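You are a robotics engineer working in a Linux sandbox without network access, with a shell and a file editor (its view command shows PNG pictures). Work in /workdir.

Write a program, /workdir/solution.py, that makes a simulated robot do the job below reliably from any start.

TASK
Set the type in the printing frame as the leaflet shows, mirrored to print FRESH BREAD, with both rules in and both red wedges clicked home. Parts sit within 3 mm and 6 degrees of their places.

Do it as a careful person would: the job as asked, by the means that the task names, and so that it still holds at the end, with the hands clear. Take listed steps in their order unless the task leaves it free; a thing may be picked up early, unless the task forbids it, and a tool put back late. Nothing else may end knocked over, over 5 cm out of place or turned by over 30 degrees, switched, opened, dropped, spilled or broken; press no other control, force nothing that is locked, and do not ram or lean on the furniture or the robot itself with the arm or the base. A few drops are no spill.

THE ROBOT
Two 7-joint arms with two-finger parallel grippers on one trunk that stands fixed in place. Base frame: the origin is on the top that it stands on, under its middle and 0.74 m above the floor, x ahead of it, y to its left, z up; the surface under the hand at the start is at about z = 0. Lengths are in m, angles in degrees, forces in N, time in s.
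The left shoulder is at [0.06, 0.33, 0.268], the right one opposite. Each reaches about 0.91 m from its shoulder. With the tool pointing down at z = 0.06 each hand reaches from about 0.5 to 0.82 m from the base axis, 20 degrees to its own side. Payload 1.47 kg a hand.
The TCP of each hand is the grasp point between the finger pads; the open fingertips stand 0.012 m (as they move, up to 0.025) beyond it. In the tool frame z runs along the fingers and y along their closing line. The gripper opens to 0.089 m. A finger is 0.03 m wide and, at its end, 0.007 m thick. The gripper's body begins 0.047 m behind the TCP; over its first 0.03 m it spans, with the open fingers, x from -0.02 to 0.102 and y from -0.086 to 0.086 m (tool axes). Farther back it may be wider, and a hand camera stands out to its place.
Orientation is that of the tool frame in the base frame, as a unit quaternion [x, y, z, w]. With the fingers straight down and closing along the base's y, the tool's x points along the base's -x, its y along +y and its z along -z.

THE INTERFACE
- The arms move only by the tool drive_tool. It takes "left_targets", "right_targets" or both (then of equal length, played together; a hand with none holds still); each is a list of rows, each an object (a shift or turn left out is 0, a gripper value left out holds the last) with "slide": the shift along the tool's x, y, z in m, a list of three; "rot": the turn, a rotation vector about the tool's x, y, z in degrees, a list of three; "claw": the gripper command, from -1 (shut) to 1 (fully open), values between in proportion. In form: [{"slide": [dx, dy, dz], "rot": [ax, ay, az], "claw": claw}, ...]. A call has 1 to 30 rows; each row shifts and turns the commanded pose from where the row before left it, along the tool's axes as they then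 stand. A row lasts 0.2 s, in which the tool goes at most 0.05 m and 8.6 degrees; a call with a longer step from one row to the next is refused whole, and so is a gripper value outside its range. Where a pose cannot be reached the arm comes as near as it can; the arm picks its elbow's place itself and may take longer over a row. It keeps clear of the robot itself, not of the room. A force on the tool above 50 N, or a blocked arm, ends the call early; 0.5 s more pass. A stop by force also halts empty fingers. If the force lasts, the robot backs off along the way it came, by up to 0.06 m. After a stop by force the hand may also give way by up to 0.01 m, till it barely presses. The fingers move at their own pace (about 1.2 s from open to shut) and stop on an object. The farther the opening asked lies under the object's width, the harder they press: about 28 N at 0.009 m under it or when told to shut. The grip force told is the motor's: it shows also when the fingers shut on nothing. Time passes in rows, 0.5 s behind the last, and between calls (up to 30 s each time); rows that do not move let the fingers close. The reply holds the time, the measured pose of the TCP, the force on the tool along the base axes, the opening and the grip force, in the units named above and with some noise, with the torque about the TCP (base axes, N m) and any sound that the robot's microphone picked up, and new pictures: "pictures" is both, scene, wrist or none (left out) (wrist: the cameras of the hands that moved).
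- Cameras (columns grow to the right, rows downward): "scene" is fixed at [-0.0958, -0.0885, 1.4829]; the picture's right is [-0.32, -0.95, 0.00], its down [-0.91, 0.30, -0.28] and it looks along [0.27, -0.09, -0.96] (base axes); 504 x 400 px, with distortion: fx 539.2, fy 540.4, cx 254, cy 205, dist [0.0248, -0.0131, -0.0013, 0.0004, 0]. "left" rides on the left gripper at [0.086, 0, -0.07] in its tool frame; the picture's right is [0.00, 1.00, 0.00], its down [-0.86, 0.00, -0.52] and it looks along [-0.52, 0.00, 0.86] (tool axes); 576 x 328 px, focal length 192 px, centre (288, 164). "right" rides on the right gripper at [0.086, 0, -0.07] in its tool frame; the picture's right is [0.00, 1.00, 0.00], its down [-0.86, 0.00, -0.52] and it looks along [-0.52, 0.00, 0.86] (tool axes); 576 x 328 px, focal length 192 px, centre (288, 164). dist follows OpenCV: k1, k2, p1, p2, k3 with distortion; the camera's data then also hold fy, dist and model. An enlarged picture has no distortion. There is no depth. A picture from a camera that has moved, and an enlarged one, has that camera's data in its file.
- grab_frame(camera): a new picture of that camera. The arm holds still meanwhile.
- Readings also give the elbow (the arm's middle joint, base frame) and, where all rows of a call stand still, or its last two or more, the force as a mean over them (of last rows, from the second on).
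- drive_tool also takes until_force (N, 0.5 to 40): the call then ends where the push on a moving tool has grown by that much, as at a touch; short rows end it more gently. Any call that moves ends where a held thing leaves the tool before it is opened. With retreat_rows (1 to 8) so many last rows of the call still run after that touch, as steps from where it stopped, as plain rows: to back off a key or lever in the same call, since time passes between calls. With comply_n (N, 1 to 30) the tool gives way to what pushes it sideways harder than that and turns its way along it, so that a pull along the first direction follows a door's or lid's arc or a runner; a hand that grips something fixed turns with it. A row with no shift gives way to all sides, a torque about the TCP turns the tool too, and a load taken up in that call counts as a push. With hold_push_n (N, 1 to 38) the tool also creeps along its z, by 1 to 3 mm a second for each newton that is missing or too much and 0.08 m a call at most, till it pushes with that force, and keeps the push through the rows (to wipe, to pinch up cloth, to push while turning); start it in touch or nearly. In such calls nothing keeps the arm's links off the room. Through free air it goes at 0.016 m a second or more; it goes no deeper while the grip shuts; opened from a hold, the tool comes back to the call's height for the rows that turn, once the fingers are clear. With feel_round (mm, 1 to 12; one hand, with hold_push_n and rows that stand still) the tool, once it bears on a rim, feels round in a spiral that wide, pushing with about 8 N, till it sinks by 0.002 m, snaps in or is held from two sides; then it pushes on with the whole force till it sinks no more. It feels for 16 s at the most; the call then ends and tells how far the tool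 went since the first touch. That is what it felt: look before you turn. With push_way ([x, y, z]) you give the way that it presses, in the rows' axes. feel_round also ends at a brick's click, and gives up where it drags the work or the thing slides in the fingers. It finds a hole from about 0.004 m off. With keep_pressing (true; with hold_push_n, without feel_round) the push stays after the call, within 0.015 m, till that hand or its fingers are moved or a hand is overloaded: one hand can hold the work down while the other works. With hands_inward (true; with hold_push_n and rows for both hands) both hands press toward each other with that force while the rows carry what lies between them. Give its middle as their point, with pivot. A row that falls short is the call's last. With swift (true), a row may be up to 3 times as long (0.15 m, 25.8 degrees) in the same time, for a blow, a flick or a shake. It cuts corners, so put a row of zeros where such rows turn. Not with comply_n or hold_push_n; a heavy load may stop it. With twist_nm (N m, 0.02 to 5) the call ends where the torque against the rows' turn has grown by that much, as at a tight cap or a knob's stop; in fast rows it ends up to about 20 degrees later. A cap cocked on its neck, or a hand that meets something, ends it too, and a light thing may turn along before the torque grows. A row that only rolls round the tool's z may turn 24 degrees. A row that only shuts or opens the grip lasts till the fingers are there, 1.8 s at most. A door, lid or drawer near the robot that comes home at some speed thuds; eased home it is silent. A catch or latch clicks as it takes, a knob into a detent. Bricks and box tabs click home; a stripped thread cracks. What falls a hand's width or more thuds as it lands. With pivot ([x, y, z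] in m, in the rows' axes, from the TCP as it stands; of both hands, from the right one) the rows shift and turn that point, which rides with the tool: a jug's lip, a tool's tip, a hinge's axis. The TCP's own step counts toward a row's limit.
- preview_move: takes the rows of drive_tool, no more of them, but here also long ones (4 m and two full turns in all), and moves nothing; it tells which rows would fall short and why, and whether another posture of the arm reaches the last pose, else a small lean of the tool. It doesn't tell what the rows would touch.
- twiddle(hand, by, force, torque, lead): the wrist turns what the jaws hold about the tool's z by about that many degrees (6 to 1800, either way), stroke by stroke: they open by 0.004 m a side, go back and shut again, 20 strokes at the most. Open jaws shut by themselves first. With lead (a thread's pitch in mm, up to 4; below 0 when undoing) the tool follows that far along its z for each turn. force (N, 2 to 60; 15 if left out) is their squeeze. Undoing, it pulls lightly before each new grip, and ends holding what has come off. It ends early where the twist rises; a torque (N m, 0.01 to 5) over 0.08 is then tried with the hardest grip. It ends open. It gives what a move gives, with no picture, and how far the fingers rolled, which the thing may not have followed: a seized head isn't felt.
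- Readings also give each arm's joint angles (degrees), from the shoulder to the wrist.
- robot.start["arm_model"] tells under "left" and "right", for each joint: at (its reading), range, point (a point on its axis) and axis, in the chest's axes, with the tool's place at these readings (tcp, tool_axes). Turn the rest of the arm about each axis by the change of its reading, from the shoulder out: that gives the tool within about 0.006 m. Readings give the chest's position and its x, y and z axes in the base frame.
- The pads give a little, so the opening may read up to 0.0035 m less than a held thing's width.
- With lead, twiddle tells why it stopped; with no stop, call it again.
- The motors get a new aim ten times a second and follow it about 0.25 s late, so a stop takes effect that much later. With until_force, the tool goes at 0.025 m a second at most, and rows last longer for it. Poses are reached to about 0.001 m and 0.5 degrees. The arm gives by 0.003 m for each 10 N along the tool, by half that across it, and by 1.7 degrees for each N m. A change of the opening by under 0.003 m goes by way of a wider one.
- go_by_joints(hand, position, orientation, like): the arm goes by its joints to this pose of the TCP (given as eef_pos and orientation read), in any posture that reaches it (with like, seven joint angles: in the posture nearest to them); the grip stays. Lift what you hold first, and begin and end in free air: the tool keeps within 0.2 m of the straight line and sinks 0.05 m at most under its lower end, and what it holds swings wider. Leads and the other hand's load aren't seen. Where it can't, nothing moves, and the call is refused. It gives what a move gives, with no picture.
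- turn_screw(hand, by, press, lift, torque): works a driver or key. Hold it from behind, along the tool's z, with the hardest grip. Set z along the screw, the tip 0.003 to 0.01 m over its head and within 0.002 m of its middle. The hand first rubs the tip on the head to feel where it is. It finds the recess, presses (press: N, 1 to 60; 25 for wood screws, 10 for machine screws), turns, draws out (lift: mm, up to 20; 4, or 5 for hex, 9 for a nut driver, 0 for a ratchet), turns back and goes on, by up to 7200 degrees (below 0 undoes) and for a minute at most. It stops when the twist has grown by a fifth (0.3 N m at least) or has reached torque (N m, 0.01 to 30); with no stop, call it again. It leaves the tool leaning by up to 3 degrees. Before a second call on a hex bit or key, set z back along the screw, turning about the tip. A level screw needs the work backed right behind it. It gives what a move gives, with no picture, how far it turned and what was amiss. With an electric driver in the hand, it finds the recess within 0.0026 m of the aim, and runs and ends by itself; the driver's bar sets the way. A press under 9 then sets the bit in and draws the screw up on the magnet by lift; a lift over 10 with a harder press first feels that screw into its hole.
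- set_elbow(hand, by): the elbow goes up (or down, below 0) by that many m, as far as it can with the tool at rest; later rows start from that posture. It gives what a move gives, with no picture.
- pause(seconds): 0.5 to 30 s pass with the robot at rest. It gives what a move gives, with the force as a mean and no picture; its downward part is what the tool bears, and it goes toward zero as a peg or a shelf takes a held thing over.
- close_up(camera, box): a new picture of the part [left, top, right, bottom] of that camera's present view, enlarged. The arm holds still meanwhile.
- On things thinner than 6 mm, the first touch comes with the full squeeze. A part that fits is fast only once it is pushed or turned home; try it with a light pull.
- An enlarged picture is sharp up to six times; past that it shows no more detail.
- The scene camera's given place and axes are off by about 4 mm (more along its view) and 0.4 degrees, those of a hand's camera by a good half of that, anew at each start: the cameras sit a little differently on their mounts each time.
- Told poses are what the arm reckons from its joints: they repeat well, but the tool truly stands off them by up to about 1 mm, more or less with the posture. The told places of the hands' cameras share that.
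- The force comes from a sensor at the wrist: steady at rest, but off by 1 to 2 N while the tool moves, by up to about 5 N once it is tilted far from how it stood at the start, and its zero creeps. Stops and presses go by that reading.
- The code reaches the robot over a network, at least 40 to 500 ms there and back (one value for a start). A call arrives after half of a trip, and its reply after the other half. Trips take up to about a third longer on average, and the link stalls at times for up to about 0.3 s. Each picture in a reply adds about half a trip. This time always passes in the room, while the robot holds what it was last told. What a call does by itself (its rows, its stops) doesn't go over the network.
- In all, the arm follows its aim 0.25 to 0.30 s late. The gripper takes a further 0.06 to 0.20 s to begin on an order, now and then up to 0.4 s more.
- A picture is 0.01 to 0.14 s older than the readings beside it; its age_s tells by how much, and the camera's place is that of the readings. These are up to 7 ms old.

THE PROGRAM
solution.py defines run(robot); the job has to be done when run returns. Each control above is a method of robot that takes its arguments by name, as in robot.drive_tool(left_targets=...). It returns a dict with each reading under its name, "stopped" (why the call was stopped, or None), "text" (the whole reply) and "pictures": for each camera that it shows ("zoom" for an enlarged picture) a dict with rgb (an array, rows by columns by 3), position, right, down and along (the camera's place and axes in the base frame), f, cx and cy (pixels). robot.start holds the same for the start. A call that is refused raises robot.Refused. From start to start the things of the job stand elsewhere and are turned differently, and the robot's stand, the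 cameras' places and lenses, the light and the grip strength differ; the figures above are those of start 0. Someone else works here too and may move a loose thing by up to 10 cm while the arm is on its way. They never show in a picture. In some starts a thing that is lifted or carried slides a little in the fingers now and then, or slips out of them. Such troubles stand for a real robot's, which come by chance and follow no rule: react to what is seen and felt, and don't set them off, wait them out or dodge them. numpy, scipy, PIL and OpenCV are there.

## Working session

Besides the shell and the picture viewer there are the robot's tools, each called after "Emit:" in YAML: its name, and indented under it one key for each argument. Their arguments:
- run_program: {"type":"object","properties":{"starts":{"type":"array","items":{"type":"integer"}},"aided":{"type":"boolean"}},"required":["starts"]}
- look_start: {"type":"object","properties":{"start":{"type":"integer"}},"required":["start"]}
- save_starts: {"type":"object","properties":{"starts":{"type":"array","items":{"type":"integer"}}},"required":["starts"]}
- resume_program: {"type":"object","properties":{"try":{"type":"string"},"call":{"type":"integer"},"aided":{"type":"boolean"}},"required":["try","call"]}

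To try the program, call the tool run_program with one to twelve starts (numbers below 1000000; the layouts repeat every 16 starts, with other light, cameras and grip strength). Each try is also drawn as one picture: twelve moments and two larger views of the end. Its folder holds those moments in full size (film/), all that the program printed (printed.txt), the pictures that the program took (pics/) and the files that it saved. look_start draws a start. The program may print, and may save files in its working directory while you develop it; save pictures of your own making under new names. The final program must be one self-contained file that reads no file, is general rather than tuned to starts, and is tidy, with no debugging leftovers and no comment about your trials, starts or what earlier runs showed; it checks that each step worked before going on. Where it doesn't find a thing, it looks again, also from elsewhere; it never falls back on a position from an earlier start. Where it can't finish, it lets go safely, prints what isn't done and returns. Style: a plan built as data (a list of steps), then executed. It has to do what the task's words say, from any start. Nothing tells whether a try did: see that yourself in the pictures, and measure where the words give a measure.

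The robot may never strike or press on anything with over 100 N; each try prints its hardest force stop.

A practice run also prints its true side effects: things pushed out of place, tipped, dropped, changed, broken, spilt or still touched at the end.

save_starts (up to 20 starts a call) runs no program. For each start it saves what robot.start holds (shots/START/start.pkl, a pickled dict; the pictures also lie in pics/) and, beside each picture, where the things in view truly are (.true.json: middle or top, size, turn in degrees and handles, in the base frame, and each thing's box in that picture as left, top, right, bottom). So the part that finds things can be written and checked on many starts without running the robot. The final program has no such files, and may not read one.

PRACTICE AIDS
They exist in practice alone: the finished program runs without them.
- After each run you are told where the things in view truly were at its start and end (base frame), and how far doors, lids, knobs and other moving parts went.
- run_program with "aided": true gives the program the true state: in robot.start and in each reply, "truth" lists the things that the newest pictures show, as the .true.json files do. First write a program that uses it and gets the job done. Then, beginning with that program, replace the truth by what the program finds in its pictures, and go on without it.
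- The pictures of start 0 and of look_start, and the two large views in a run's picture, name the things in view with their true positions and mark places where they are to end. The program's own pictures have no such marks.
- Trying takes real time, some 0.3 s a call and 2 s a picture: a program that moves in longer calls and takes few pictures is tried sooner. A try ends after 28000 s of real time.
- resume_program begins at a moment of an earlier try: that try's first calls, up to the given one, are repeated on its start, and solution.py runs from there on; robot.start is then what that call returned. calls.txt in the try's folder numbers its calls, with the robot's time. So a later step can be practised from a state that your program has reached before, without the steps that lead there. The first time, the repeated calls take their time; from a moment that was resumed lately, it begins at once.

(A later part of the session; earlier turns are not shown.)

```bash
cd /workdir/dev; cat p0_head.py p2_geom.py p3_vision.py
```

```text
"""Sets FRESH BREAD in the printing frame, as the leaflet shows.

Poses are 4 x 4 matrices in the base frame; lengths are in m and angles in degrees. A part's own
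frame stands at the middle of its foot, with x along the row (to the right) and y up the letter.
"""
from contextlib import suppress
from dataclasses import dataclass, replace
from functools import lru_cache, partial
from itertools import islice, product
from typing import Callable

import cv2
import numpy as np
from scipy.optimize import least_squares
from scipy.spatial.transform import Rotation

# ---------------------------------------------------------------- the things of the job

# Width, depth and height of each body; the ink of letters and rules stands RELIEF above it.
LETTER_WIDTHS = {'F': 0.0264, 'R': 0.0317, 'E': 0.0286, 'S': 0.0297, 'H': 0.0297, 'B': 0.0307,
                 'A': 0.0332, 'D': 0.0308, 'K': 0.0322, 'O': 0.0335, 'P': 0.0288}
SIZES = {letter: (width, 0.036, 0.019) for letter, width in LETTER_WIDTHS.items()}
SIZES.update(rule=(0.1602, 0.012, 0.019), wedge=(0.0199, 0.0357, 0.0207))
RELIEF = 0.0034
STRIPE = (0.1557, 0.004)            # the ink of a rule
WEDGE_FOOT = (0.014, 0.0087)        # width of the wedge's foot and height of its taper
BEVEL = 0.0004

FRAME_SIZE = (0.2166, 0.1844, 0.019)
FRAME_FLOOR = 0.008
FRAME_BEVEL = (0.0007, 0.0016)      # how far it shows on the top and down a wall
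FRAME_MARK = (-0.0201, 0.0201, -0.0892, -0.081)     # left, right, near, far
POCKETS = {                         # their rims as they show
    'far rule': (-0.0753, 0.0874, 0.063, 0.0769),
    'far row': (-0.0870, 0.0835, 0.0081, 0.0466),
    'near row': (-0.0915, 0.0880, -0.0466, -0.0081),
    'near rule': (-0.0753, 0.0874, -0.0769, -0.063),
}
MIDLINES = {'far rule': 0.0699, 'far row': 0.0267, 'near row': -0.0273, 'near rule': -0.0702}
END_GAP, LETTER_GAP = 0.001, 0.0004   # the play at a row's right end and between its letters
LEAFLET = (0.42, 0.30, 22.0)        # width, height along the sheet, lean
TABLE_EDGE = 0.46                   # how far the table goes on behind the frame's middle; a wall stands there

# ---------------------------------------------------------------- geometry


def wrap(angle):
    return (angle + 180) % 360 - 180


def unit(v):
    v = np.asarray(v, float)
    return v / np.maximum(np.linalg.norm(v, axis=-1, keepdims=True), 1e-12)


def pose_of(position=(0, 0, 0), yaw=0.0, pitch=0.0, roll=0.0):
    pose = np.eye(4)
    pose[:3, :3] = Rotation.from_euler('ZYX', [yaw, pitch, roll], degrees=True).as_matrix()
    pose[:3, 3] = position
    return pose


def nudge(step):
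    """The pose for three shifts and a rotation vector in radians."""
    pose = np.eye(4)
    pose[:3, :3] = Rotation.from_rotvec(step[3:6]).as_matrix()
    pose[:3, 3] = step[:3]
    return pose


def offset_of(pose):
    """The inverse of nudge."""
    return np.r_[pose[:3, 3], Rotation.from_matrix(pose[:3, :3]).as_rotvec()]


def inverse(pose):
    return np.linalg.inv(pose)


def carry(pose, points):
    return np.asarray(points, float) @ pose[:3, :3].T + pose[:3, 3]


def shifted(pose, shift):
    """The pose moved along the base axes."""
    return pose_of(shift) @ pose


def rocked(pitch, height):
    """A turn about the y axis at some height."""
    return pose_of((0, 0, height), pitch=pitch) @ pose_of((0, 0, -height))


def yaw_of(pose):
    return np.degrees(np.arctan2(-pose[0, 1], pose[1, 1]))


def tilt_of(pose):
    return np.degrees(np.arccos(np.clip(pose[2, 2], -1, 1)))


def distance(a, b):
    """Level distance between two poses or points."""
    a, b = (np.asarray(p)[:2, 3] if np.ndim(p) == 2 else np.asarray(p)[:2] for p in (a, b))
    return float(np.linalg.norm(a - b))


def box(pose, low, high):
    """A box as a pose at its middle and half its sizes."""
    low, high = np.asarray(low, float), np.asarray(high, float)
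    middle = pose.copy()
    middle[:3, 3] = carry(pose, (low + high) / 2)
    return middle, np.abs(high - low) / 2


def corners(a_box):
    return carry(a_box[0], np.array(list(product((-1, 1), repeat=3))) * a_box[1])


def hidden(eye, points, boxes, margin=0.0):
    """Which points lie behind any of the boxes, seen from the eye."""
    result = np.zeros(len(points), bool)
    for middle, half in boxes:
        start = (eye - middle[:3, 3]) @ middle[:3, :3]
        way = (points - eye) @ middle[:3, :3] + 1e-12
        a, b = (-half - margin - start) / way, (half + margin - start) / way
        enter, leave = np.minimum(a, b).max(1), np.maximum(a, b).min(1)
        result |= (enter < leave) & (enter < 1) & (leave > 0)
    return result


def clearance(boxes, others):
    """The least gap between two sets of boxes, along separating axes; below 0 where they meet."""
    if not boxes or not others:
        return 1.0
    (a, ha), (b, hb) = (map(np.array, zip(*group)) for group in (boxes, others))
    ua, ub = np.broadcast_arrays(a[:, None, :3, :3].swapaxes(2, 3), b[None, :, :3, :3].swapaxes(2, 3))
    crossed = np.cross(ua[:, :, :, None], ub[:, :, None]).reshape(len(a), len(b), 9, 3)
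    axes = unit(np.concatenate([ua, ub, crossed + 1e-9], 2))
    apart = np.abs(np.einsum('ijkx,ijx->ijk', axes, a[:, None, :3, 3] - b[None, :, :3, 3]))
    reach_a = (np.abs(axes @ ua.swapaxes(2, 3)) * ha[:, None, None]).sum(3)
    reach_b = (np.abs(axes @ ub.swapaxes(2, 3)) * hb[None, :, None]).sum(3)
    return float((apart - reach_a - reach_b).max(2).min())


def rectangle(left, right, near, far):
    return np.array([[left, near], [right, near], [right, far], [left, far]])


def centred(width, depth):
    return rectangle(-width / 2, width / 2, -depth / 2, depth / 2)


def along_loops(loops, z, spacing, least=1):
    """Points along level closed loops, the loops' direction there and the normal to their right."""
    points, ways = [], []
    for loop in loops:
        for a, b in zip(loop, np.roll(loop, -1, 0)):
            count = max(least, int(np.linalg.norm(b - a) / spacing))
            for t in (np.arange(count) + 1) / (count + 1):
                points.append(np.r_[a + t * (b - a), z])
                ways.append(np.r_[unit(b - a), 0])
    ways = np.array(ways)
    return np.array(points), ways, np.cross(ways, [0, 0, 1])


def fingertip(opening):
    """How far the fingertips stand beyond the TCP."""
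    return float(np.interp(opening, [0, 0.011, 0.022, 0.036, 0.047, 0.058, 0.089],
                           [0.0242, 0.025, 0.025, 0.0244, 0.0232, 0.0212, 0.012]))


def finger_boxes(tool, opening):
    tip, inner = fingertip(opening), opening / 2
    sections = [(0.012, inner, inner + 0.007, tip - 0.004, tip),
                (0.015, inner, inner + 0.007, tip - 0.017, tip - 0.004),
                (0.015, inner, inner + 0.012, tip - 0.036, tip - 0.017),
                (0.016, inner, inner + 0.026, tip - 0.052, tip - 0.036),
                (0.020, 0.02, inner + 0.042, -0.085, tip - 0.052)]
    return [box(tool, (-x, side * y0, z0), (x, side * y1, z1))
            for x, y0, y1, z0, z1 in sections for side in (-1, 1)]


def palm_box(tool):
    return box(tool, (-0.04, -0.055, -0.25), (0.04, 0.055, -0.066))


def gripper_boxes(tool, opening):
    camera = box(tool, (0.04, -0.026, -0.12), (0.104, 0.026, -0.05))
    return finger_boxes(tool, opening) + [palm_box(tool), camera]


def part_box(kind, pose):
    width, depth, height = SIZES[kind]
    top = height + (0 if kind == 'wedge' else RELIEF)
    return box(pose, (-width / 2, -depth / 2, 0), (width / 2, depth / 2, top))


FACES = {'foot': pose_of(), 'left side': pose_of(pitch=-90), 'right side': pose_of(pitch=90),
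         'near end': pose_of(roll=90), 'far end': pose_of(roll=-90), 'top': pose_of(pitch=180)}


def face_of(pose):
    """The face that a part lies on."""
    return max(FACES, key=lambda face: FACES[face][2, :3] @ pose[2, :3])


def better_faces(kind, face):
    """The faces a quarter turn nearer to upright. A rule, too long to hold by its ends, has to stand on one."""
    if face == 'top' or (kind == 'rule' and face.endswith('end')):
        return ['left side', 'right side'] + ([] if kind == 'rule' else ['near end', 'far end'])
    return [] if face == 'foot' else ['foot']


@lru_cache(None)
def laid(kind, face):
    """A part lying on one of its faces at the origin: its pose, and its sizes along the base axes."""
    tips = corners(part_box(kind, FACES[face]))
    low, high = tips.min(0), tips.max(0)
    return shifted(FACES[face], (*-(low + high)[:2] / 2, -low[2])), high - low


def footing(kind, pose):
    """The pose of the patch of ground that a part lies on."""
    return pose @ inverse(laid(kind, face_of(pose))[0])


def levelled(kind, pose):
    """The pose of a part, without a tilt too small to be told from none."""
    ground = footing(kind, pose)
    return pose if tilt_of(ground) > 3.5 else pose_of(ground[:3, 3], yaw_of(ground)) @ inverse(ground) @ pose


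def frame_box(frame):
    width, depth, height = FRAME_SIZE
    return box(frame, (-width / 2, -depth / 2, 0), (width / 2, depth / 2, height))


def mark_box(frame):
    left, right, near, far = FRAME_MARK
    return box(frame, (left, near, 0), (right, far, FRAME_SIZE[2]))


def leaflet_box(foot):
    width, height, lean = LEAFLET
    return box(foot @ pose_of(roll=-lean), (-width / 2 - 0.015, -0.005, 0), (width / 2 + 0.015, 0.14, height))

# ---------------------------------------------------------------- pictures


class View:
    """A picture with its camera, and the boxes that stand between the camera and the table."""

    def __init__(self, picture, mount=np.eye(4), screens=()):
        self.rgb = np.asarray(picture['rgb'], np.float32)
        self.told = np.eye(4)
        axes = np.column_stack([picture[name] for name in ('right', 'down', 'along')])
        self.told[:3, :3] = Rotation.from_matrix(axes).as_matrix()
        self.told[:3, 3] = picture['position']
        self.camera = self.told @ mount
        self.f = picture['f']
        self.centre = np.array([picture['cx'], picture['cy']]) - 0.5
        self.screens = list(screens)

    @property
    def eye(self):
        return self.camera[:3, 3]

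    def project(self, points, camera=None):
        camera = self.camera if camera is None else camera
        local = (np.asarray(points, float) - camera[:3, 3]) @ camera[:3, :3]
        return self.centre + self.f * local[..., :2] / np.maximum(local[..., 2:], 1e-3)

    def sees(self, points, others=(), margin=0.001):
        points = np.atleast_2d(points)
        pixels = self.project(points)
        inside = ((pixels > 2) & (pixels < np.array(self.rgb.shape[1::-1]) - 3)).all(1)
        return inside & ~hidden(self.eye, points, self.screens + list(others), margin)

    def pixel_size(self, point):
        return float(np.linalg.norm(point - self.eye)) / self.f

    def sample(self, image, pixels):
        pixels = pixels.astype(np.float32)
        return cv2.remap(image, pixels[..., 0], pixels[..., 1], cv2.INTER_LINEAR,
                         borderMode=cv2.BORDER_REPLICATE)

    def flatten(self, pose, half, step, image=None):
        """The colours on the xy plane of a pose (rows along its y), and the points they stand for."""
        image = self.rgb if image is None else image
        xs, ys = (np.arange(-round(h / step), round(h / step) + 1) * step for h in half)
        points = carry(pose, np.stack(np.broadcast_arrays(xs[None], ys[:, None], 0.0), -1))
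        blur = max(0.3, 0.4 * step / self.pixel_size(pose[:3, 3]))
        return self.sample(cv2.GaussianBlur(image, (0, 0), blur), self.project(points)), points


def warmth(rgb):
    return (rgb[..., 0] - rgb[..., 2]) / (rgb[..., 0] + rgb[..., 2] + 30)


def redness(rgb):
    red, green, blue = np.moveaxis(np.log(rgb + 10), -1, 0)
    return red - green - np.maximum(green - blue, 0)


def woodness(rgb):
    red, green, blue = np.moveaxis(np.log(rgb + 10), -1, 0)
    return 2 * green - red - blue


def yellowness(rgb):
    red, green, blue = np.moveaxis(np.log(rgb + 10), -1, 0)
    return green - blue - 2 * np.abs(red - green)


# ---------------------------------------------------------------- fitting outlines


@dataclass
class Edges:
    """Points on a model's edges. A mix of the colours falls across each, going `outward`."""
    points: np.ndarray
    ways: np.ndarray
    outward: np.ndarray
    mix: np.ndarray

    def __getitem__(self, keep):
        return Edges(self.points[keep], self.ways[keep], self.outward[keep], self.mix[keep])

    def __add__(self, other):
        return Edges(*(np.vstack([a, b]) for a, b in zip(vars(self).values(), vars(other).values())))


def edges_of(points, ways, outward, mix):
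    return Edges(points, ways, outward, np.tile(np.array(mix, float), (len(points), 1)))


WOOD_MIX, RED_MIX, GREY_MIX, YELLOW_MIX = (1, 0, -0.9), (0.7, -1.4, 0.7), (0.33, 0.34, 0.33), (0.2, 0.2, -0.3)


@lru_cache(None)
def ink_loops(kind):
    if kind == 'rule':
        return [centred(*STRIPE)]
    return [np.array([pair.split(',') for pair in loop.split()], float) * 1e-4
            for loop in GLYPHS[kind].split('|')]


@lru_cache(None)
def ink_map(kind):
    image = np.zeros((240, 900), np.uint8)
    cv2.fillPoly(image, [np.round((loop / 2e-4 + [450, 120]) * 16).astype(np.int32)
                         for loop in ink_loops(kind)], 1, shift=4)
    return image


def inked(kind, points):
    columns = np.clip(np.round(points[..., 0] / 2e-4 + 450).astype(int), 0, 899)
    rows = np.clip(np.round(points[..., 1] / 2e-4 + 120).astype(int), 0, 239)
    return ink_map(kind)[rows, columns] > 0


def at_height(eye, points, z):
    """Where the rays from the eye through the points cross the height z."""
    return eye + (points - eye) * ((z - eye[2]) / (points[..., 2:] - eye[2]))


def behind_ink(kind, eye, points):
    """Whether the rays from the eye through these points meet the raised ink."""
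    return np.any([inked(kind, at_height(eye, points, SIZES[kind][2] + z)) for z in np.linspace(0, RELIEF, 3)], 0)


def shows_wood(kind, eye, points):
    """Whether the rays from the eye through these points end on the bare top of the body."""
    width, depth, height = SIZES[kind]
    on_top = (np.abs(at_height(eye, points, height)[..., :2]) < [width / 2, depth / 2]).all(-1)
    return on_top & ~behind_ink(kind, eye, points)


def silhouette(tips, eye, mix):
    """The outline of the convex body with these corners, as seen from the eye."""
    middle = tips.mean(0)
    ahead = unit(middle - eye)
    across = unit(np.cross(ahead, [0.3, 0.5, 0.1]))
    flat = (tips - eye) @ np.array([across, np.cross(ahead, across)]).T / ((tips - eye) @ ahead)[:, None]
    hull = tips[cv2.convexHull(flat.astype(np.float32), returnPoints=False)[:, 0]]
    points, ways = [], []
    for a, b in zip(hull, np.roll(hull, -1, 0)):
        count = min(40, int(np.linalg.norm(np.cross(b - a, ahead)) / 0.0015))
        points += [a + (b - a) * (i + 1) / (count + 1) for i in range(count)]
        ways += [unit(b - a)] * count
    points, ways = np.array(points), np.array(ways)
< truncated lines 393-526 >
...), 0.0005)
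    seen = view.sees(points.reshape(-1, 3), margin=-0.0005)
    wood = shows_wood(kind, carry(inverse(pose), view.eye), carry(inverse(pose), points))
    wood = cv2.GaussianBlur(wood.astype(np.float32), (0, 0), 1.0).ravel()[seen]
    if seen.mean() < 0.6 or wood.std() < 0.05:
        return 0.0
    return float(np.nan_to_num(np.corrcoef(wood, (rgb[..., 0] - 0.7 * rgb[..., 2]).ravel()[seen])[0, 1]))


# ---------------------------------------------------------------- finding things

RESTING = (0.01, 0.01, 0.004, 4, 4, 10)
SHIFTS = (0, -0.004, 0.004, -0.008, 0.008, -0.012, 0.012)


def best_of(readings, **options):
    """The reading with the highest score, which comes first in each."""
    return max(readings, key=lambda reading: reading[0], **options)


@lru_cache(None)
def templates(step):
    """Small top views of every letter and of a stretch of rule, all the way round."""
    side = int(0.05 / step) | 1
    ticks = (np.arange(4 * side) - (4 * side - 1) / 2) * step / 4
    plane = np.stack(np.broadcast_arrays(ticks[None], ticks[:, None], 0.0), -1)
    names, masks, shades = [], [], []
    for kind in [*GLYPHS, 'rule']:
        half = np.minimum(np.array(SIZES[kind][:2]) / 2, 0.024)
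        for yaw in np.arange(0, 180, step * 2500) if kind == 'rule' else np.arange(0, 360, step * 5000):
            points = carry(pose_of(yaw=-yaw), plane)
            mask, wood = (cv2.resize(layer.astype(np.float32), (side, side), interpolation=cv2.INTER_AREA)
                          for layer in ((np.abs(points[..., :2]) < half).all(-1), ~inked(kind, points)))
            shade = wood - np.average(wood, weights=mask)
            names.append((kind, yaw))
            masks.append(mask.ravel() / mask.sum())
            shades.append((mask * shade).ravel() / np.sqrt(mask.sum() * (mask * shade ** 2).sum()))
    return side, names, np.array(masks).T, np.array(shades).T


def correlate(rgb, wanted, step):
    """How well each template fits at each wanted pixel of a top view."""
    side, _, masks, shades = templates(step)
    padded = np.pad(warmth(rgb), side // 2, mode='edge')
    patches = np.lib.stride_tricks.sliding_window_view(padded, (side, side))[wanted].reshape(-1, side * side)
    return patches @ shades / np.sqrt(np.maximum(patches ** 2 @ masks - (patches @ masks) ** 2, 0) + 0.03 ** 2)


def match_type(view, spot, reach=0.015):
    """The likeliest letters or rule near a spot, as (score, kind, pose), best first."""
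    step = 0.0015
    rgb, points = view.flatten(pose_of(spot + [0, 0, 0.0215]), (reach + 0.026,) * 2, step)
    wanted = np.linalg.norm(points[..., :2] - spot[:2], axis=-1) < reach
    scores = correlate(rgb, wanted, step)
    best = {}
    for index in np.argsort(-scores.max(0))[:60]:
        kind, yaw = templates(step)[1][index]
        x, y, _ = points[wanted][scores[:, index].argmax()]
        best.setdefault(kind, (float(scores[:, index].max()), kind, pose_of((x, y, spot[2]), yaw)))
    return list(best.values())


def read_letter(view, matches):
    """Fits the best matches both ways up; returns the best (likeness, kind, pose, support)."""
    readings = []
    for score, kind, guess in matches[:3]:
        if kind != 'rule' and score > max(0.4, matches[0][0] - 0.15):
            for flip in (0, 180) if kind in 'SH' else (0,):
                pose, support = fit(view, kind, guess @ pose_of(yaw=flip), RESTING)
                readings.append((likeness(view, kind, pose), kind, pose, support))
    return best_of(readings, default=(0.0, None, None, 0.0))


def blobs(mask, points, least, step):
    """The level rectangles round the patches of a mask, as (middle, length, width, yaw), largest first."""
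    count, labels, stats, _ = cv2.connectedComponentsWithStats(mask.astype(np.uint8))
    result = []
    for label in 1 + np.argsort(-stats[1:, cv2.CC_STAT_AREA]):
        if stats[label, cv2.CC_STAT_AREA] * step ** 2 >= least:
            middle, (a, b), yaw = cv2.minAreaRect(points[labels == label][:, :2].astype(np.float32) * 1000)
            result.append((np.array(middle) / 1000, max(a, b) / 1000, min(a, b) / 1000, yaw + 90 * (b > a)))
    return result


def top_view(view, middle, half, step, z):
    """The picture laid flat at a height: colours, their places, and which of them are in sight."""
    rgb, points = view.flatten(pose_of((middle[0], middle[1], z)), half, step)
    return rgb, points, view.sees(points.reshape(-1, 3), margin=0.002).reshape(points.shape[:2])


def spots_in(view, middle, half):
    """Places that look like a wedge ('wedge') or like a letter or rule ('type'), the clearest first."""
    step = 0.0025
    rgb, points, seen = top_view(view, middle, np.add(half, 0.03), step, 0.0235)
    warm = warmth(rgb)
    busy = cv2.blur(np.abs(warm - cv2.blur(warm, (5, 5))), (7, 7)) > 0.01
    wanted = busy & (cv2.erode(seen.astype(np.uint8), np.ones((11, 11), np.uint8), borderValue=0) > 0)
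    scores = np.zeros(wanted.shape, np.float32)
    scores[wanted] = correlate(rgb, wanted, step).max(1, initial=0)
    peaks = (scores >= cv2.dilate(scores, np.ones((15, 15), np.uint8))) & (scores > 0.55)
    return ([('wedge', np.r_[blob[0], 0.0235]) for blob in blobs((redness(rgb) > 0.36) & seen, points, 4e-4, step)]
            + [('type', point) for point in points[peaks][np.argsort(-scores[peaks])]])


def read_rule(view, stretch):
    """Follows a stretch of rule to both its ends; returns (likeness, pose, support)."""
    length, width, height = SIZES['rule']
    step = 0.001
    rgb, points = view.flatten(stretch @ pose_of((0, 0, height + 0.002)), (length + 0.01, 0.025), step)
    seen = view.sees(points.reshape(-1, 3)).reshape(points.shape[:2])
    shade = rgb[..., 0] - 0.7 * rgb[..., 2]
    best = (-np.inf, stretch)
    for yaw in np.arange(-5, 5.1, 1.0):
        turn = cv2.getRotationMatrix2D((shade.shape[1] // 2, shade.shape[0] // 2), yaw, 1)
        image, known = (cv2.warpAffine(a, turn, shade.shape[::-1]) for a in (shade, seen.astype(np.float32)))
        sides = np.roll(image, 4, 0), np.roll(image, -4, 0)
        stripe = np.clip(np.maximum(*sides) * 0.3 + np.minimum(*sides) * 0.7 - image, -10, 25) * known
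        sums = cv2.blur(stripe, (int(STRIPE[0] / step), 1), borderType=cv2.BORDER_CONSTANT)
        row, column = np.unravel_index(sums[18:-18].argmax(), sums[18:-18].shape)
        if sums[row + 18, column] > best[0]:
            shift = (np.array([column, row + 18]) - np.array(shade.shape[::-1]) // 2) * step
            best = (sums[row + 18, column], stretch @ pose_of(yaw=yaw) @ pose_of((*shift, 0)))
    pose, support = best_fit(view, 'rule', best[1], (0.01, 0.01, 0.004, 2, 3, 5), SHIFTS)
    return likeness(view, 'rule', pose), pose, support


def marks_in(view):
    """Yellow patches of about the size of the frame's mark."""
    step = 0.001
    rgb, points, seen = top_view(view, view.eye, (0.4, 0.4), step, FRAME_SIZE[2])
    return [(middle, yaw) for middle, length, width, yaw in blobs((yellowness(rgb) > 0.4) & seen, points, 1.2e-4, step)
            if 0.03 < length < 0.052 and width < 0.018]


def read_frame(view, middle, yaw):
    """The frame that a yellow mark belongs to, as (pose, support)."""
    behind = pose_of((0, -np.mean(FRAME_MARK[2:]), 0))
    fits = [fit(view, 'frame', pose_of((*middle, 0), yaw + turn) @ behind, (0.01, 0.01, 0.003, 0.3, 0.3, 5),
                (0.006, 0.005, 0.003, 0.002, 0.001)) for turn in (-3, 3, 177, 183)]
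    return max(fits, key=lambda result: result[1])


def read_leaflet(view, frame):
    """The middle of the leaflet's foot, where pale paper meets the table behind the frame."""
    step, best = 0.002, (-np.inf, None)
    for yaw in np.arange(-12, 12.1, 1.5):
        area = frame @ pose_of((0, 0.26, 0), yaw)
        rgb, points = view.flatten(area, (0.36, 0.12), step)
        seen = view.sees(points.reshape(-1, 3)).reshape(points.shape[:2])
        pale = np.log(rgb[..., 0] + 10) - 2 * np.maximum(warmth(rgb) - 0.2, 0)
        rise = np.clip(pale[4:] - pale[:-4], -0.25, 0.25) - 0.1
        sums = cv2.blur(rise * (seen[4:] & seen[:-4]), (int(LEAFLET[0] / step), 3), borderType=cv2.BORDER_CONSTANT)
        row, column = np.unravel_index(sums.argmax(), sums.shape)
        if sums[row, column] > best[0]:
            best = (float(sums[row, column]), pose_of((*points[row + 2, column, :2], 0), yaw_of(area)))
    return best


# ---------------------------------------------------------------- wedges, and parts that have fallen over


def covered(view, points, boxes):
    """Where a top view shows one of the boxes."""
    return hidden(view.eye, at_height(view.eye, points.reshape(-1, 3), 0.0), boxes, 0.002).reshape(points.shape[:2])


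def contrast(view, kind, middle, half, step):
    """A top view with wood as 1 and ink as -1, or else red as -1, on 0; its places, and which of them count."""
    rgb, points, seen = top_view(view, middle, half, step, middle[2])
    seen &= ~covered(view, points, view.screens)
    if kind == 'wedge':
        shade = np.clip(-redness(view.rgb) / 0.55, -1, 0)
    else:
        shade = np.clip((woodness(view.rgb) - (np.median(woodness(rgb)[seen]) if seen.any() else 0)) / 0.22, -1, 1)
    return view.flatten(pose_of(middle), half, step, shade.astype(np.float32))[0] * seen, points, seen


def lumps_in(view, middle, half, known):
    """Patches of bare wood outside the known boxes, which may be letters or rules that have fallen over."""
    step = 0.002
    shade, points, _ = contrast(view, 'type', np.r_[middle, 0.015], np.add(half, 0.03), step)
    wood = ((cv2.blur(shade, (3, 3)) > 0.35) & ~covered(view, points, known)).astype(np.uint8)
    solid = cv2.morphologyEx(wood, cv2.MORPH_OPEN, np.ones((7, 7), np.uint8))
    return [('type', np.r_[blob[0], 0.015]) for blob in blobs(solid, points, 3e-4, step)]


def sketch(kind, pose, eye, middle, shape, step):
    """How a part would show in such a top view."""
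    def outline(points):
        flat = (at_height(eye, carry(pose, points), middle[2]) - middle)[:, :2] / step
        return np.round((flat + (np.array(shape[::-1]) - 1) / 2) * 64).astype(np.int32) + 24

    height = SIZES[kind][2]
    layers = [([cv2.convexHull(outline(body_corners(kind)))], 0 if kind == 'wedge' else 200)]
    if kind != 'wedge':
        layers += [([outline(np.c_[loop, np.full(len(loop), height + z)]) for loop in ink_loops(kind)], 0)
                   for z in np.linspace(0.0005, RELIEF, 5)]
    image = np.full(np.multiply(shape, 4), 100, np.uint8)
    for loops, value in layers if carry(inverse(pose), eye)[2] > height else layers[::-1]:
        cv2.fillPoly(image, loops, value, shift=4)
    return cv2.resize(image, shape[::-1], interpolation=cv2.INTER_AREA).astype(np.float32) / 100 - 1


def surroundings(image, step):
    """Where a sketch shows something, and a margin about it."""
    return cv2.dilate((image != 0).astype(np.uint8), np.ones((int(0.012 / step) | 1,) * 2, np.uint8))


def fit_sketch(views, kind, guess, height=0.004, rocking=1.0):
    """Moves a part from its guess until its sketches agree with the pictures; returns (likeness, pose)."""
    step, middle, targets = 0.0008, part_box(kind, guess)[0][:3, 3], []
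    spread = np.r_[0.01, 0.01, height, np.radians([rocking, rocking, 30])]

    def pose_at(state):
        return pose_of(middle) @ nudge(state * spread) @ pose_of(-middle) @ guess

    def standard(image, mask):
        values = cv2.GaussianBlur(image, (0, 0), 1.2)[mask]
        return unit(values - values.mean())

    def misses(state):
        return np.concatenate([state / 22] + [
            standard(sketch(kind, pose_at(state), eye, middle, mask.shape, step), mask) - target
            for eye, mask, target in targets])

    for view in views:
        tips = at_height(view.eye, corners(part_box(kind, guess)), middle[2]) - middle
        shade, _, seen = contrast(view, kind, middle, np.abs(tips[:, :2]).max(0) + 0.012, step)
        mask = (surroundings(sketch(kind, guess, view.eye, middle, shade.shape, step), step) > 0) & seen
        if mask.sum() > 400:
            targets.append((view.eye, mask, standard(shade, mask)))
    if not targets:
        return 0.0, guess
    state = np.zeros(6)
    probes = np.diag(np.r_[0.0005, 0.0005, 0.001, np.radians([0.06 / max(SIZES[kind])] * 3)] / spread)
    for _ in range(7):
        slopes = np.column_stack([(misses(state + d) - misses(state - d)) / (2 * d.sum()) for d in probes])
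        state = state - np.linalg.lstsq(slopes, misses(state), rcond=None)[0]
    return 1 - (misses(state) ** 2).sum() / (2 * len(targets)), pose_at(state)


def match_sketch(views, kind, spot, face):
    """The likeliest poses of a part that lies on some face near a spot of the ground, as (score, pose)."""
    lying, size = laid(kind, face)
    step, half, reach, turn = (0.002, 0.1, 0.07, 3) if kind == 'rule' else (0.0015, 0.043, 0.03, 10)
    middle, shape, matches = spot + [0, 0, size[2] / 2], (int(2 * half / step) | 1,) * 2, []
    shades = [contrast(view, kind, middle, (half + reach,) * 2, step)[0] for view in views]
    for yaw in range(0, 360, turn):
        images = [sketch(kind, pose_of(spot, yaw) @ lying, view.eye, middle, shape, step) for view in views]
        scores = sum(np.nan_to_num(cv2.matchTemplate(shade, image, cv2.TM_CCOEFF, mask=surroundings(image, step)))
                     / np.linalg.norm(image) for shade, image in zip(shades, images))
        _, score, _, place = cv2.minMaxLoc(scores)
        shift = (np.array(place) - (np.array(scores.shape) - 1) / 2) * step
        matches.append((score, yaw, pose_of(spot + np.r_[shift, 0], yaw) @ lying))
    return [(score, pose) for score, yaw, pose in matches
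            if score == max(other for other, turned, _ in matches if abs(wrap(turned - yaw)) < 50)]


def read_wedge(view, spot):
    """An upright wedge near a spot of the ground, as (likeness, pose, support)."""
    _, guess = best_of(match_sketch([view], 'wedge', spot, 'foot'))
    like, guess = fit_sketch([view], 'wedge', guess, height=0.002, rocking=0.3)
    return (like, *fit(view, 'wedge', guess, (0.004, 0.004, 0.002, 0.7, 0.7, 10)))


def read_fallen(views, kind, spot):
    """A part near a spot of the ground, on whichever face it lies and maybe leaning, as (likeness, pose)."""
    faces = {'rule': ('foot', 'near end'), 'wedge': ('foot', 'left side', 'near end', 'top')}.get(kind, FACES)
    matches = sorted((match for face in faces for match in match_sketch(views, kind, spot, face)), key=lambda m: -m[0])
    flat = sorted((fit_sketch(views, kind, pose) for _, pose in matches[:12]), key=lambda reading: -reading[0])
    leaning = best_of(fit_sketch(views, kind, pose, rocking=20) for _, pose in flat[:6])
    if kind == 'wedge':     # it looks much the same all round its length
        leaning = best_of(fit_sketch(views, kind, leaning[1] @ rocked(pitch, 0.01), rocking=20)
                          for pitch in range(0, 360, 45))
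    return leaning if leaning[0] > flat[0][0] + min(0.03, 0.3 * (1 - flat[0][0])) else flat[0]
```

```bash
cd /workdir/dev; cat p4_arm.py p5_table.py p7_plan.py
```

```text
# ---------------------------------------------------------------- the arms

DOWN = np.diag([-1.0, 1.0, -1.0, 1.0])      # the tool pointing down, closing along y
WIDEST = 0.0888
BEARING, RADIUS, HEIGHT, TWIST = range(4)   # the first entries of a stance; three of lean follow


class Trouble(Exception):
    """Something did not go as it should, maybe leaving a part astray about some spot."""

    def __init__(self, message, spot=None):
        super().__init__(message)
        self.spot = spot


class Lost(Trouble):
    """A part is nowhere to be seen."""


def gap_between(a, b):
    """How far two poses lie apart, in m and in degrees."""
    step = offset_of(inverse(a) @ b)
    return float(np.linalg.norm(step[:3])), float(np.degrees(np.linalg.norm(step[3:])))


def rows_along(poses, stride, turn=8.0):
    """The rows of drive_tool that lead straight from each pose to the next."""
    rows = []
    for a, b in zip(poses, poses[1:]):
        length, angle = gap_between(a, b)
        count = int(max(1, np.ceil(length / stride), np.ceil(angle / turn)))
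        between = [nudge(offset_of(inverse(a) @ b) * i / count) for i in range(count + 1)]
        steps = [offset_of(inverse(p) @ q) for p, q in zip(between, between[1:])]
        rows += [{'slide': step[:3].tolist(), 'rot': np.degrees(step[3:]).tolist()} for step in steps]
    return rows


class Arm:
    """One arm with its readings, its moves and its camera."""

    def __init__(self, robot, side):
        self.robot, self.side = robot, side
        self.sign = 1 if side == 'left' else -1
        self.shoulder = np.array(robot.start['arm_model'][side]['point'][0][:2])
        self.clicked = False        # whether a click was heard since this was last cleared
        self.note(robot.start)
        self.plain = robot.start['pictures'][side]
        self.camera = inverse(self.tool) @ View(self.plain).told
        self.size = np.array(self.plain['rgb'].shape[1::-1])
        self.mount = np.eye(4)      # how the camera sits off its told place
        self.load = None            # the part in the fingers, with its pose in the tool frame

    def note(self, reply):
        self.reply = reply
        self.tool = pose_of(reply[self.side + '_eef_pos'])
        self.tool[:3, :3] = Rotation.from_quat(reply[self.side + '_orientation']).as_matrix()
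        self.opening = reply[self.side + '_grip_width']
        self.clicked |= any(line.startswith('heard') and ('snap' in line or 'click' in line)
                            for line in reply.get('text', '').splitlines())
        joints = reply[self.side + '_joint angles']
        self.roll = self.sign * joints[6]
        self.swivel = abs(joints[2])        # how far the elbow has wandered out of the arm's upright plane

    def stance(self, tool=None):
        """A tool pose as bearing and radius from the shoulder, height, twist against the bearing, and lean."""
        near = self.roll if tool is None else 0.0
        tool = self.tool if tool is None else tool
        x, y = tool[:2, 3] - self.shoulder
        bearing, yaw = np.degrees(np.arctan2(y, x)), yaw_of(tool)
        lean = offset_of(inverse(pose_of(yaw=yaw) @ DOWN) @ tool)[3:]
        return np.r_[bearing, np.hypot(x, y), tool[2, 3], near + wrap(yaw - bearing - 180 - near), np.degrees(lean)]

    def tool_at(self, stance):
        bearing, radius, height, twist, *lean = stance
        spot = carry(pose_of((*self.shoulder, height), bearing), (radius, 0, 0))
        return pose_of(spot, bearing + 180 + twist) @ DOWN @ nudge(np.r_[0, 0, 0, np.radians(lean)])

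    def swing(self, stances):
        """The tool poses on the way through some stances, the first left out; closer together with a load."""
        stride, turn = (0.025, 6.0) if self.load else (0.04, 7.5)
        poses = []
        for a, b in zip(stances, stances[1:]):
            change = b - a
            length = np.linalg.norm([np.radians(change[BEARING]) * max(a[RADIUS], b[RADIUS]), *change[1:3]])
            angle = np.linalg.norm([change[BEARING] + change[TWIST], *change[4:]])
            count = int(np.ceil(max(length / stride, angle / turn, abs(change[TWIST]) / (1.5 * turn))))
            poses += [self.tool_at(a + change * (i + 1) / count) for i in range(count)]
        return poses

    def drive(self, rows, **options):
        """Plays rows; tells whether they ran to their end."""
        for first in range(0, len(rows), 30):
            self.note(self.robot.drive_tool(**{self.side + '_targets': rows[first:first + 30]}, **options))
            if self.reply['stopped']:
                return False
        return True

    def follow(self, poses, stride=0.048, **options):
        return self.drive(rows_along([self.tool, *poses], stride), **options)

    def rise(self, height):
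        self.follow([shifted(self.tool, (0, 0, height))], 0.008)

    def settle(self, tool, slack=(0.001, 0.001, 0.001, 0.6), tries=3):
        """Works off what the joints' play leaves of the way to a pose, along the tool's x, y, z and in turn."""
        limits = np.r_[slack[:3], np.radians([0.6, 0.6, slack[3]])]
        for _ in range(tries):
            error = offset_of(inverse(self.tool) @ tool)
            if (np.abs(error) <= limits).all():
                break
            self.follow([self.tool @ nudge(np.where(np.abs(error) > 0.6 * limits, 0.7 * error, 0))], 0.004)

    def reaches(self, poses):
        """Whether the arm could go through these poses from where it is."""
        keep = np.unique(np.linspace(0, len(poses) - 1, 30).round().astype(int))
        rows = rows_along([self.tool] + [poses[i] for i in keep], 4.0, 180.0)
        try:
            return 'short' not in self.robot.preview_move(**{self.side + '_targets': rows})['text']
        except self.robot.Refused:
            return False

    def straighten(self):
        """Brings the elbow back over the line from the shoulder to the hand, which stays where it is."""
        bearing, _, _, twist = self.stance()[:4]
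        try:
            self.note(self.robot.go_by_joints(
                hand=self.side, position=self.tool[:3, 3].tolist(),
                orientation=Rotation.from_matrix(self.tool[:3, :3]).as_quat().tolist(),
                like=[-self.sign * bearing, -20, 0, 115, 0, 90, self.sign * twist]))
        except self.robot.Refused:
            pass        # the arm can go on working as it stands

    def open_to(self, opening):
        self.drive([{'claw': float(np.clip(2 * opening / WIDEST - 1, -1, 1))}])

    def boxes(self, tool, opening):
        """The room that the gripper, its load and the forearm take."""
        wrist = carry(tool, (0, 0, -0.25))
        x, y = self.shoulder - wrist[:2]
        forearm = box(pose_of(wrist, np.degrees(np.arctan2(y, x))), (-0.04, -0.06, -0.045), (0.3, 0.06, 0.05))
        load = [part_box(self.load.kind, tool @ self.load.pose)] if self.load else []
        return gripper_boxes(tool, opening) + load, forearm

    def outlook(self, screens=()):
        """The camera's present view, for working out where things will show."""
        view = View(self.plain, screens=gripper_boxes(self.tool, self.opening)[:-1] + list(screens))
        view.camera = self.tool @ self.camera @ self.mount
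        return view

    def enlarge(self, window, screens=()):
        reply = self.robot.close_up(camera=self.side, box=[int(round(edge)) for edge in window])
        return View(reply['pictures']['zoom'], self.mount, self.outlook(screens).screens)

    def look(self, points, screens=()):
        """An enlarged picture of the part of the camera's view that holds these points."""
        pixels = np.clip(self.outlook().project(points), 0, self.size)
        span = self.size * np.clip((np.ptp(pixels, axis=0) / self.size).max(), 1 / 6, 1)
        low = np.clip((pixels.min(0) + pixels.max(0) - span) / 2, 0, self.size - span)
        return self.enlarge(np.r_[low, low + span], screens)


# ---------------------------------------------------------------- the table


@dataclass(eq=False)
class Part:
    kind: str
    pose: np.ndarray

    @property
    def box(self):
        return part_box(self.kind, self.pose)


@dataclass(frozen=True)
class Place:
    """Where a part belongs: its pocket, and how far to the right of the frame's middle."""
    kind: str
    pocket: str
    x: float

    def __str__(self):
        return f'the {self.kind} in the {self.pocket.replace("rule", "slot")}'

    def pose(self, frame):
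        return frame @ pose_of((self.x, MIDLINES[self.pocket], FRAME_FLOOR))


def column(middle, radius, low, high):
    """Boxes that make up a round column."""
    half = np.array([0.95, 0.39]) * radius
    return [box(pose_of((*middle, 0), yaw), (*-half, low), (*half, high)) for yaw in (0, 45, 90, 135)]


def around(spot, reach, height=0.03):
    return corners(box(pose_of((spot[0], spot[1], 0)), (-reach, -reach, 0), (reach, reach, height)))


class Table:
    """What is known of the things on the table."""

    def __init__(self, shoulders):
        self.frame = self.leaflet = None
        self.loose, self.set = [], {}
        self.views = []
        self.top = box(np.eye(4), (-1, -1.5, -0.05), (1.5, 1.5, -0.001))
        self.stands = column((0, 0), 0.05, 0, 0.06) + [box(np.eye(4), (-0.11, -0.03, 0.06), (0.07, 0.03, 0.11))]
        for shoulder in shoulders:
            self.stands += column(shoulder, 0.065, 0, 0.33)

    def backdrop(self):
        """The leaflet and the wall behind it."""
        if self.leaflet is None:
            return []
        return [leaflet_box(self.leaflet), box(self.frame, (-1, TABLE_EDGE, 0), (1, TABLE_EDGE + 0.5, 1))]

    def tall(self):
        return self.stands + self.backdrop()

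    def others(self, *but):
        return [part for part in (*self.loose, *self.set.values()) if part not in but]

    def parts(self, *but):
        return [part.box for part in self.others(*but)]

    def screens(self):
        """What a look for a loose part leaves out: the tall things, and wedges that might be taken for it."""
        return self.tall() + [part.box for part in self.others() if part.kind == 'wedge']

    def low(self, but=None):
        return self.parts(but) + [self.top] + ([] if self.frame is None else [frame_box(self.frame)])

    def note(self, kind, pose):
        """Enters a part that was seen, in place of what was thought to lie there."""
        part = Part(kind, pose)
        if clearance([part.box], [other.box for other in self.set.values()]) < -0.007:
            return None
        self.loose = [other for other in self.loose if clearance([other.box], [part.box]) > -0.005] + [part]
        return part

    def forget(self, spot):
        """Drops the loose parts about a spot where something went wrong."""
        self.loose = [part for part in self.loose if clearance([part.box], column(spot[:2], 0.04, 0, 0.05)) > 0]

    def lying(self, kind):
        return [part for part in self.loose if part.kind == kind]

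    def on_frame(self, spot):
        return bool((np.abs(carry(inverse(self.frame), (*spot[:2], 0))[:2]) < np.array(FRAME_SIZE[:2]) / 2).all())

    def ground(self, spot):
        return np.r_[spot[:2], 0.014 if self.on_frame(spot) else 0.002]

    def ground_under(self, eye, point):
        """The spot of the ground under something that shows at a point of a top view."""
        return at_height(eye, point, self.ground(point)[2] + point[2] - 0.002) - [0, 0, point[2] - 0.002]

    def known(self, eye, sort, point, doubted):
        """Whether what shows at a point of a top view is the middle of a part that is known for sure."""
        for middle, half in (part.box for part in self.others(*doubted) if sort != 'wedge' or part.kind == sort):
            hit = at_height(eye, point, middle[2, 3] + 0.005)
            if (np.abs(carry(inverse(middle), hit)) < np.maximum(half - 0.004, 0.009)).all():
                return True
        return False

    def bare(self, pose, half):
        """Whether the latest picture that shows this patch of the table shows nothing on it."""
        for view in self.views[::-1]:
            if view.sees(carry(pose, np.c_[centred(*(2 * np.array(half))), np.zeros(4)])).all():
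                rgb, points = view.flatten(pose, half, 0.002)
                if view.sees(points.reshape(-1, 3)).all():
                    shade = cv2.GaussianBlur(np.log(rgb + 10), (0, 0), 1.0)
                    steps = max(np.abs(shade[3:] - shade[:-3]).max(), np.abs(shade[:, 3:] - shade[:, :-3]).max())
                    return steps < 0.12
        return False


def calibrate(sightings, frame):
    """How a camera sits on its mount and where the frame stands, from (told camera, frame as seen) pairs."""
    def poses(state):
        return nudge(state[:6]), frame @ nudge(np.r_[state[6:8], 0, 0, 0, state[8]])

    def misses(state):
        mount, pose = poses(state)
        errors = [offset_of(inverse(pose) @ told @ mount @ seen) / [5e-4, 5e-4, 3e-4, 0.004, 0.004, 0.001]
                  for told, seen in sightings]
        return np.concatenate([*errors, state[:3] / 0.0025, state[3:6] / 0.004])

    return poses(least_squares(misses, np.zeros(9), x_scale=1e-3, loss='soft_l1', f_scale=2).x)


# ---------------------------------------------------------------- the plan


@dataclass(frozen=True)
class Step:
    name: str
    action: Callable
    arguments: tuple = ()


def places_in_order():
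    """The leaflet's order: each row from the right, so that it prints mirrored; the wedges; the rules."""
    letters, wedges, rules = [], [], []
    for side, word in (('far', 'FRESH'), ('near', 'BREAD')):
        left, right = POCKETS[side + ' row'][:2]
        edge = right - END_GAP + LETTER_GAP
        for kind in word:
            edge -= LETTER_GAP + SIZES[kind][0]
            letters.append(Place(kind, side + ' row', edge + SIZES[kind][0] / 2))
        wedges.append(Place('wedge', side + ' row', (left + edge) / 2))
        rules.append(Place('rule', side + ' rule', float(np.mean(POCKETS[side + ' rule'][:2]))))
    return letters + wedges + rules


def make_plan(job):
    return [
        Step('raise the hands', job.clear_hands),
        Step('find the frame', job.find_frame),
        *(Step(f'calibrate the {arm.side} camera', job.calibrate, (arm,)) for arm in job.arms),
        Step('find the parts', job.find_parts),
        *(Step(f'set {place}', job.set_part, (place,)) for place in job.places),
        Step('check the whole frame', job.proofread),
        Step('take the hands away', job.clear_hands),
    ]


def run(robot):
    job = Job(robot, places_in_order())
    plan = make_plan(job)
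    for number, step in enumerate(plan):
        try:
            step.action(*step.arguments)
        except (Trouble, robot.Refused) as error:
            print(f'Cannot {step.name}: {error}.')
            print('Not done: ' + '; '.join(step.name for step in plan[number:]) + '.')
            for action in (job.unload, partial(job.unload, tries=0), job.clear_hands):
                with suppress(Trouble, robot.Refused):
                    action()
            return
    print('FRESH BREAD is set and locked.')
```

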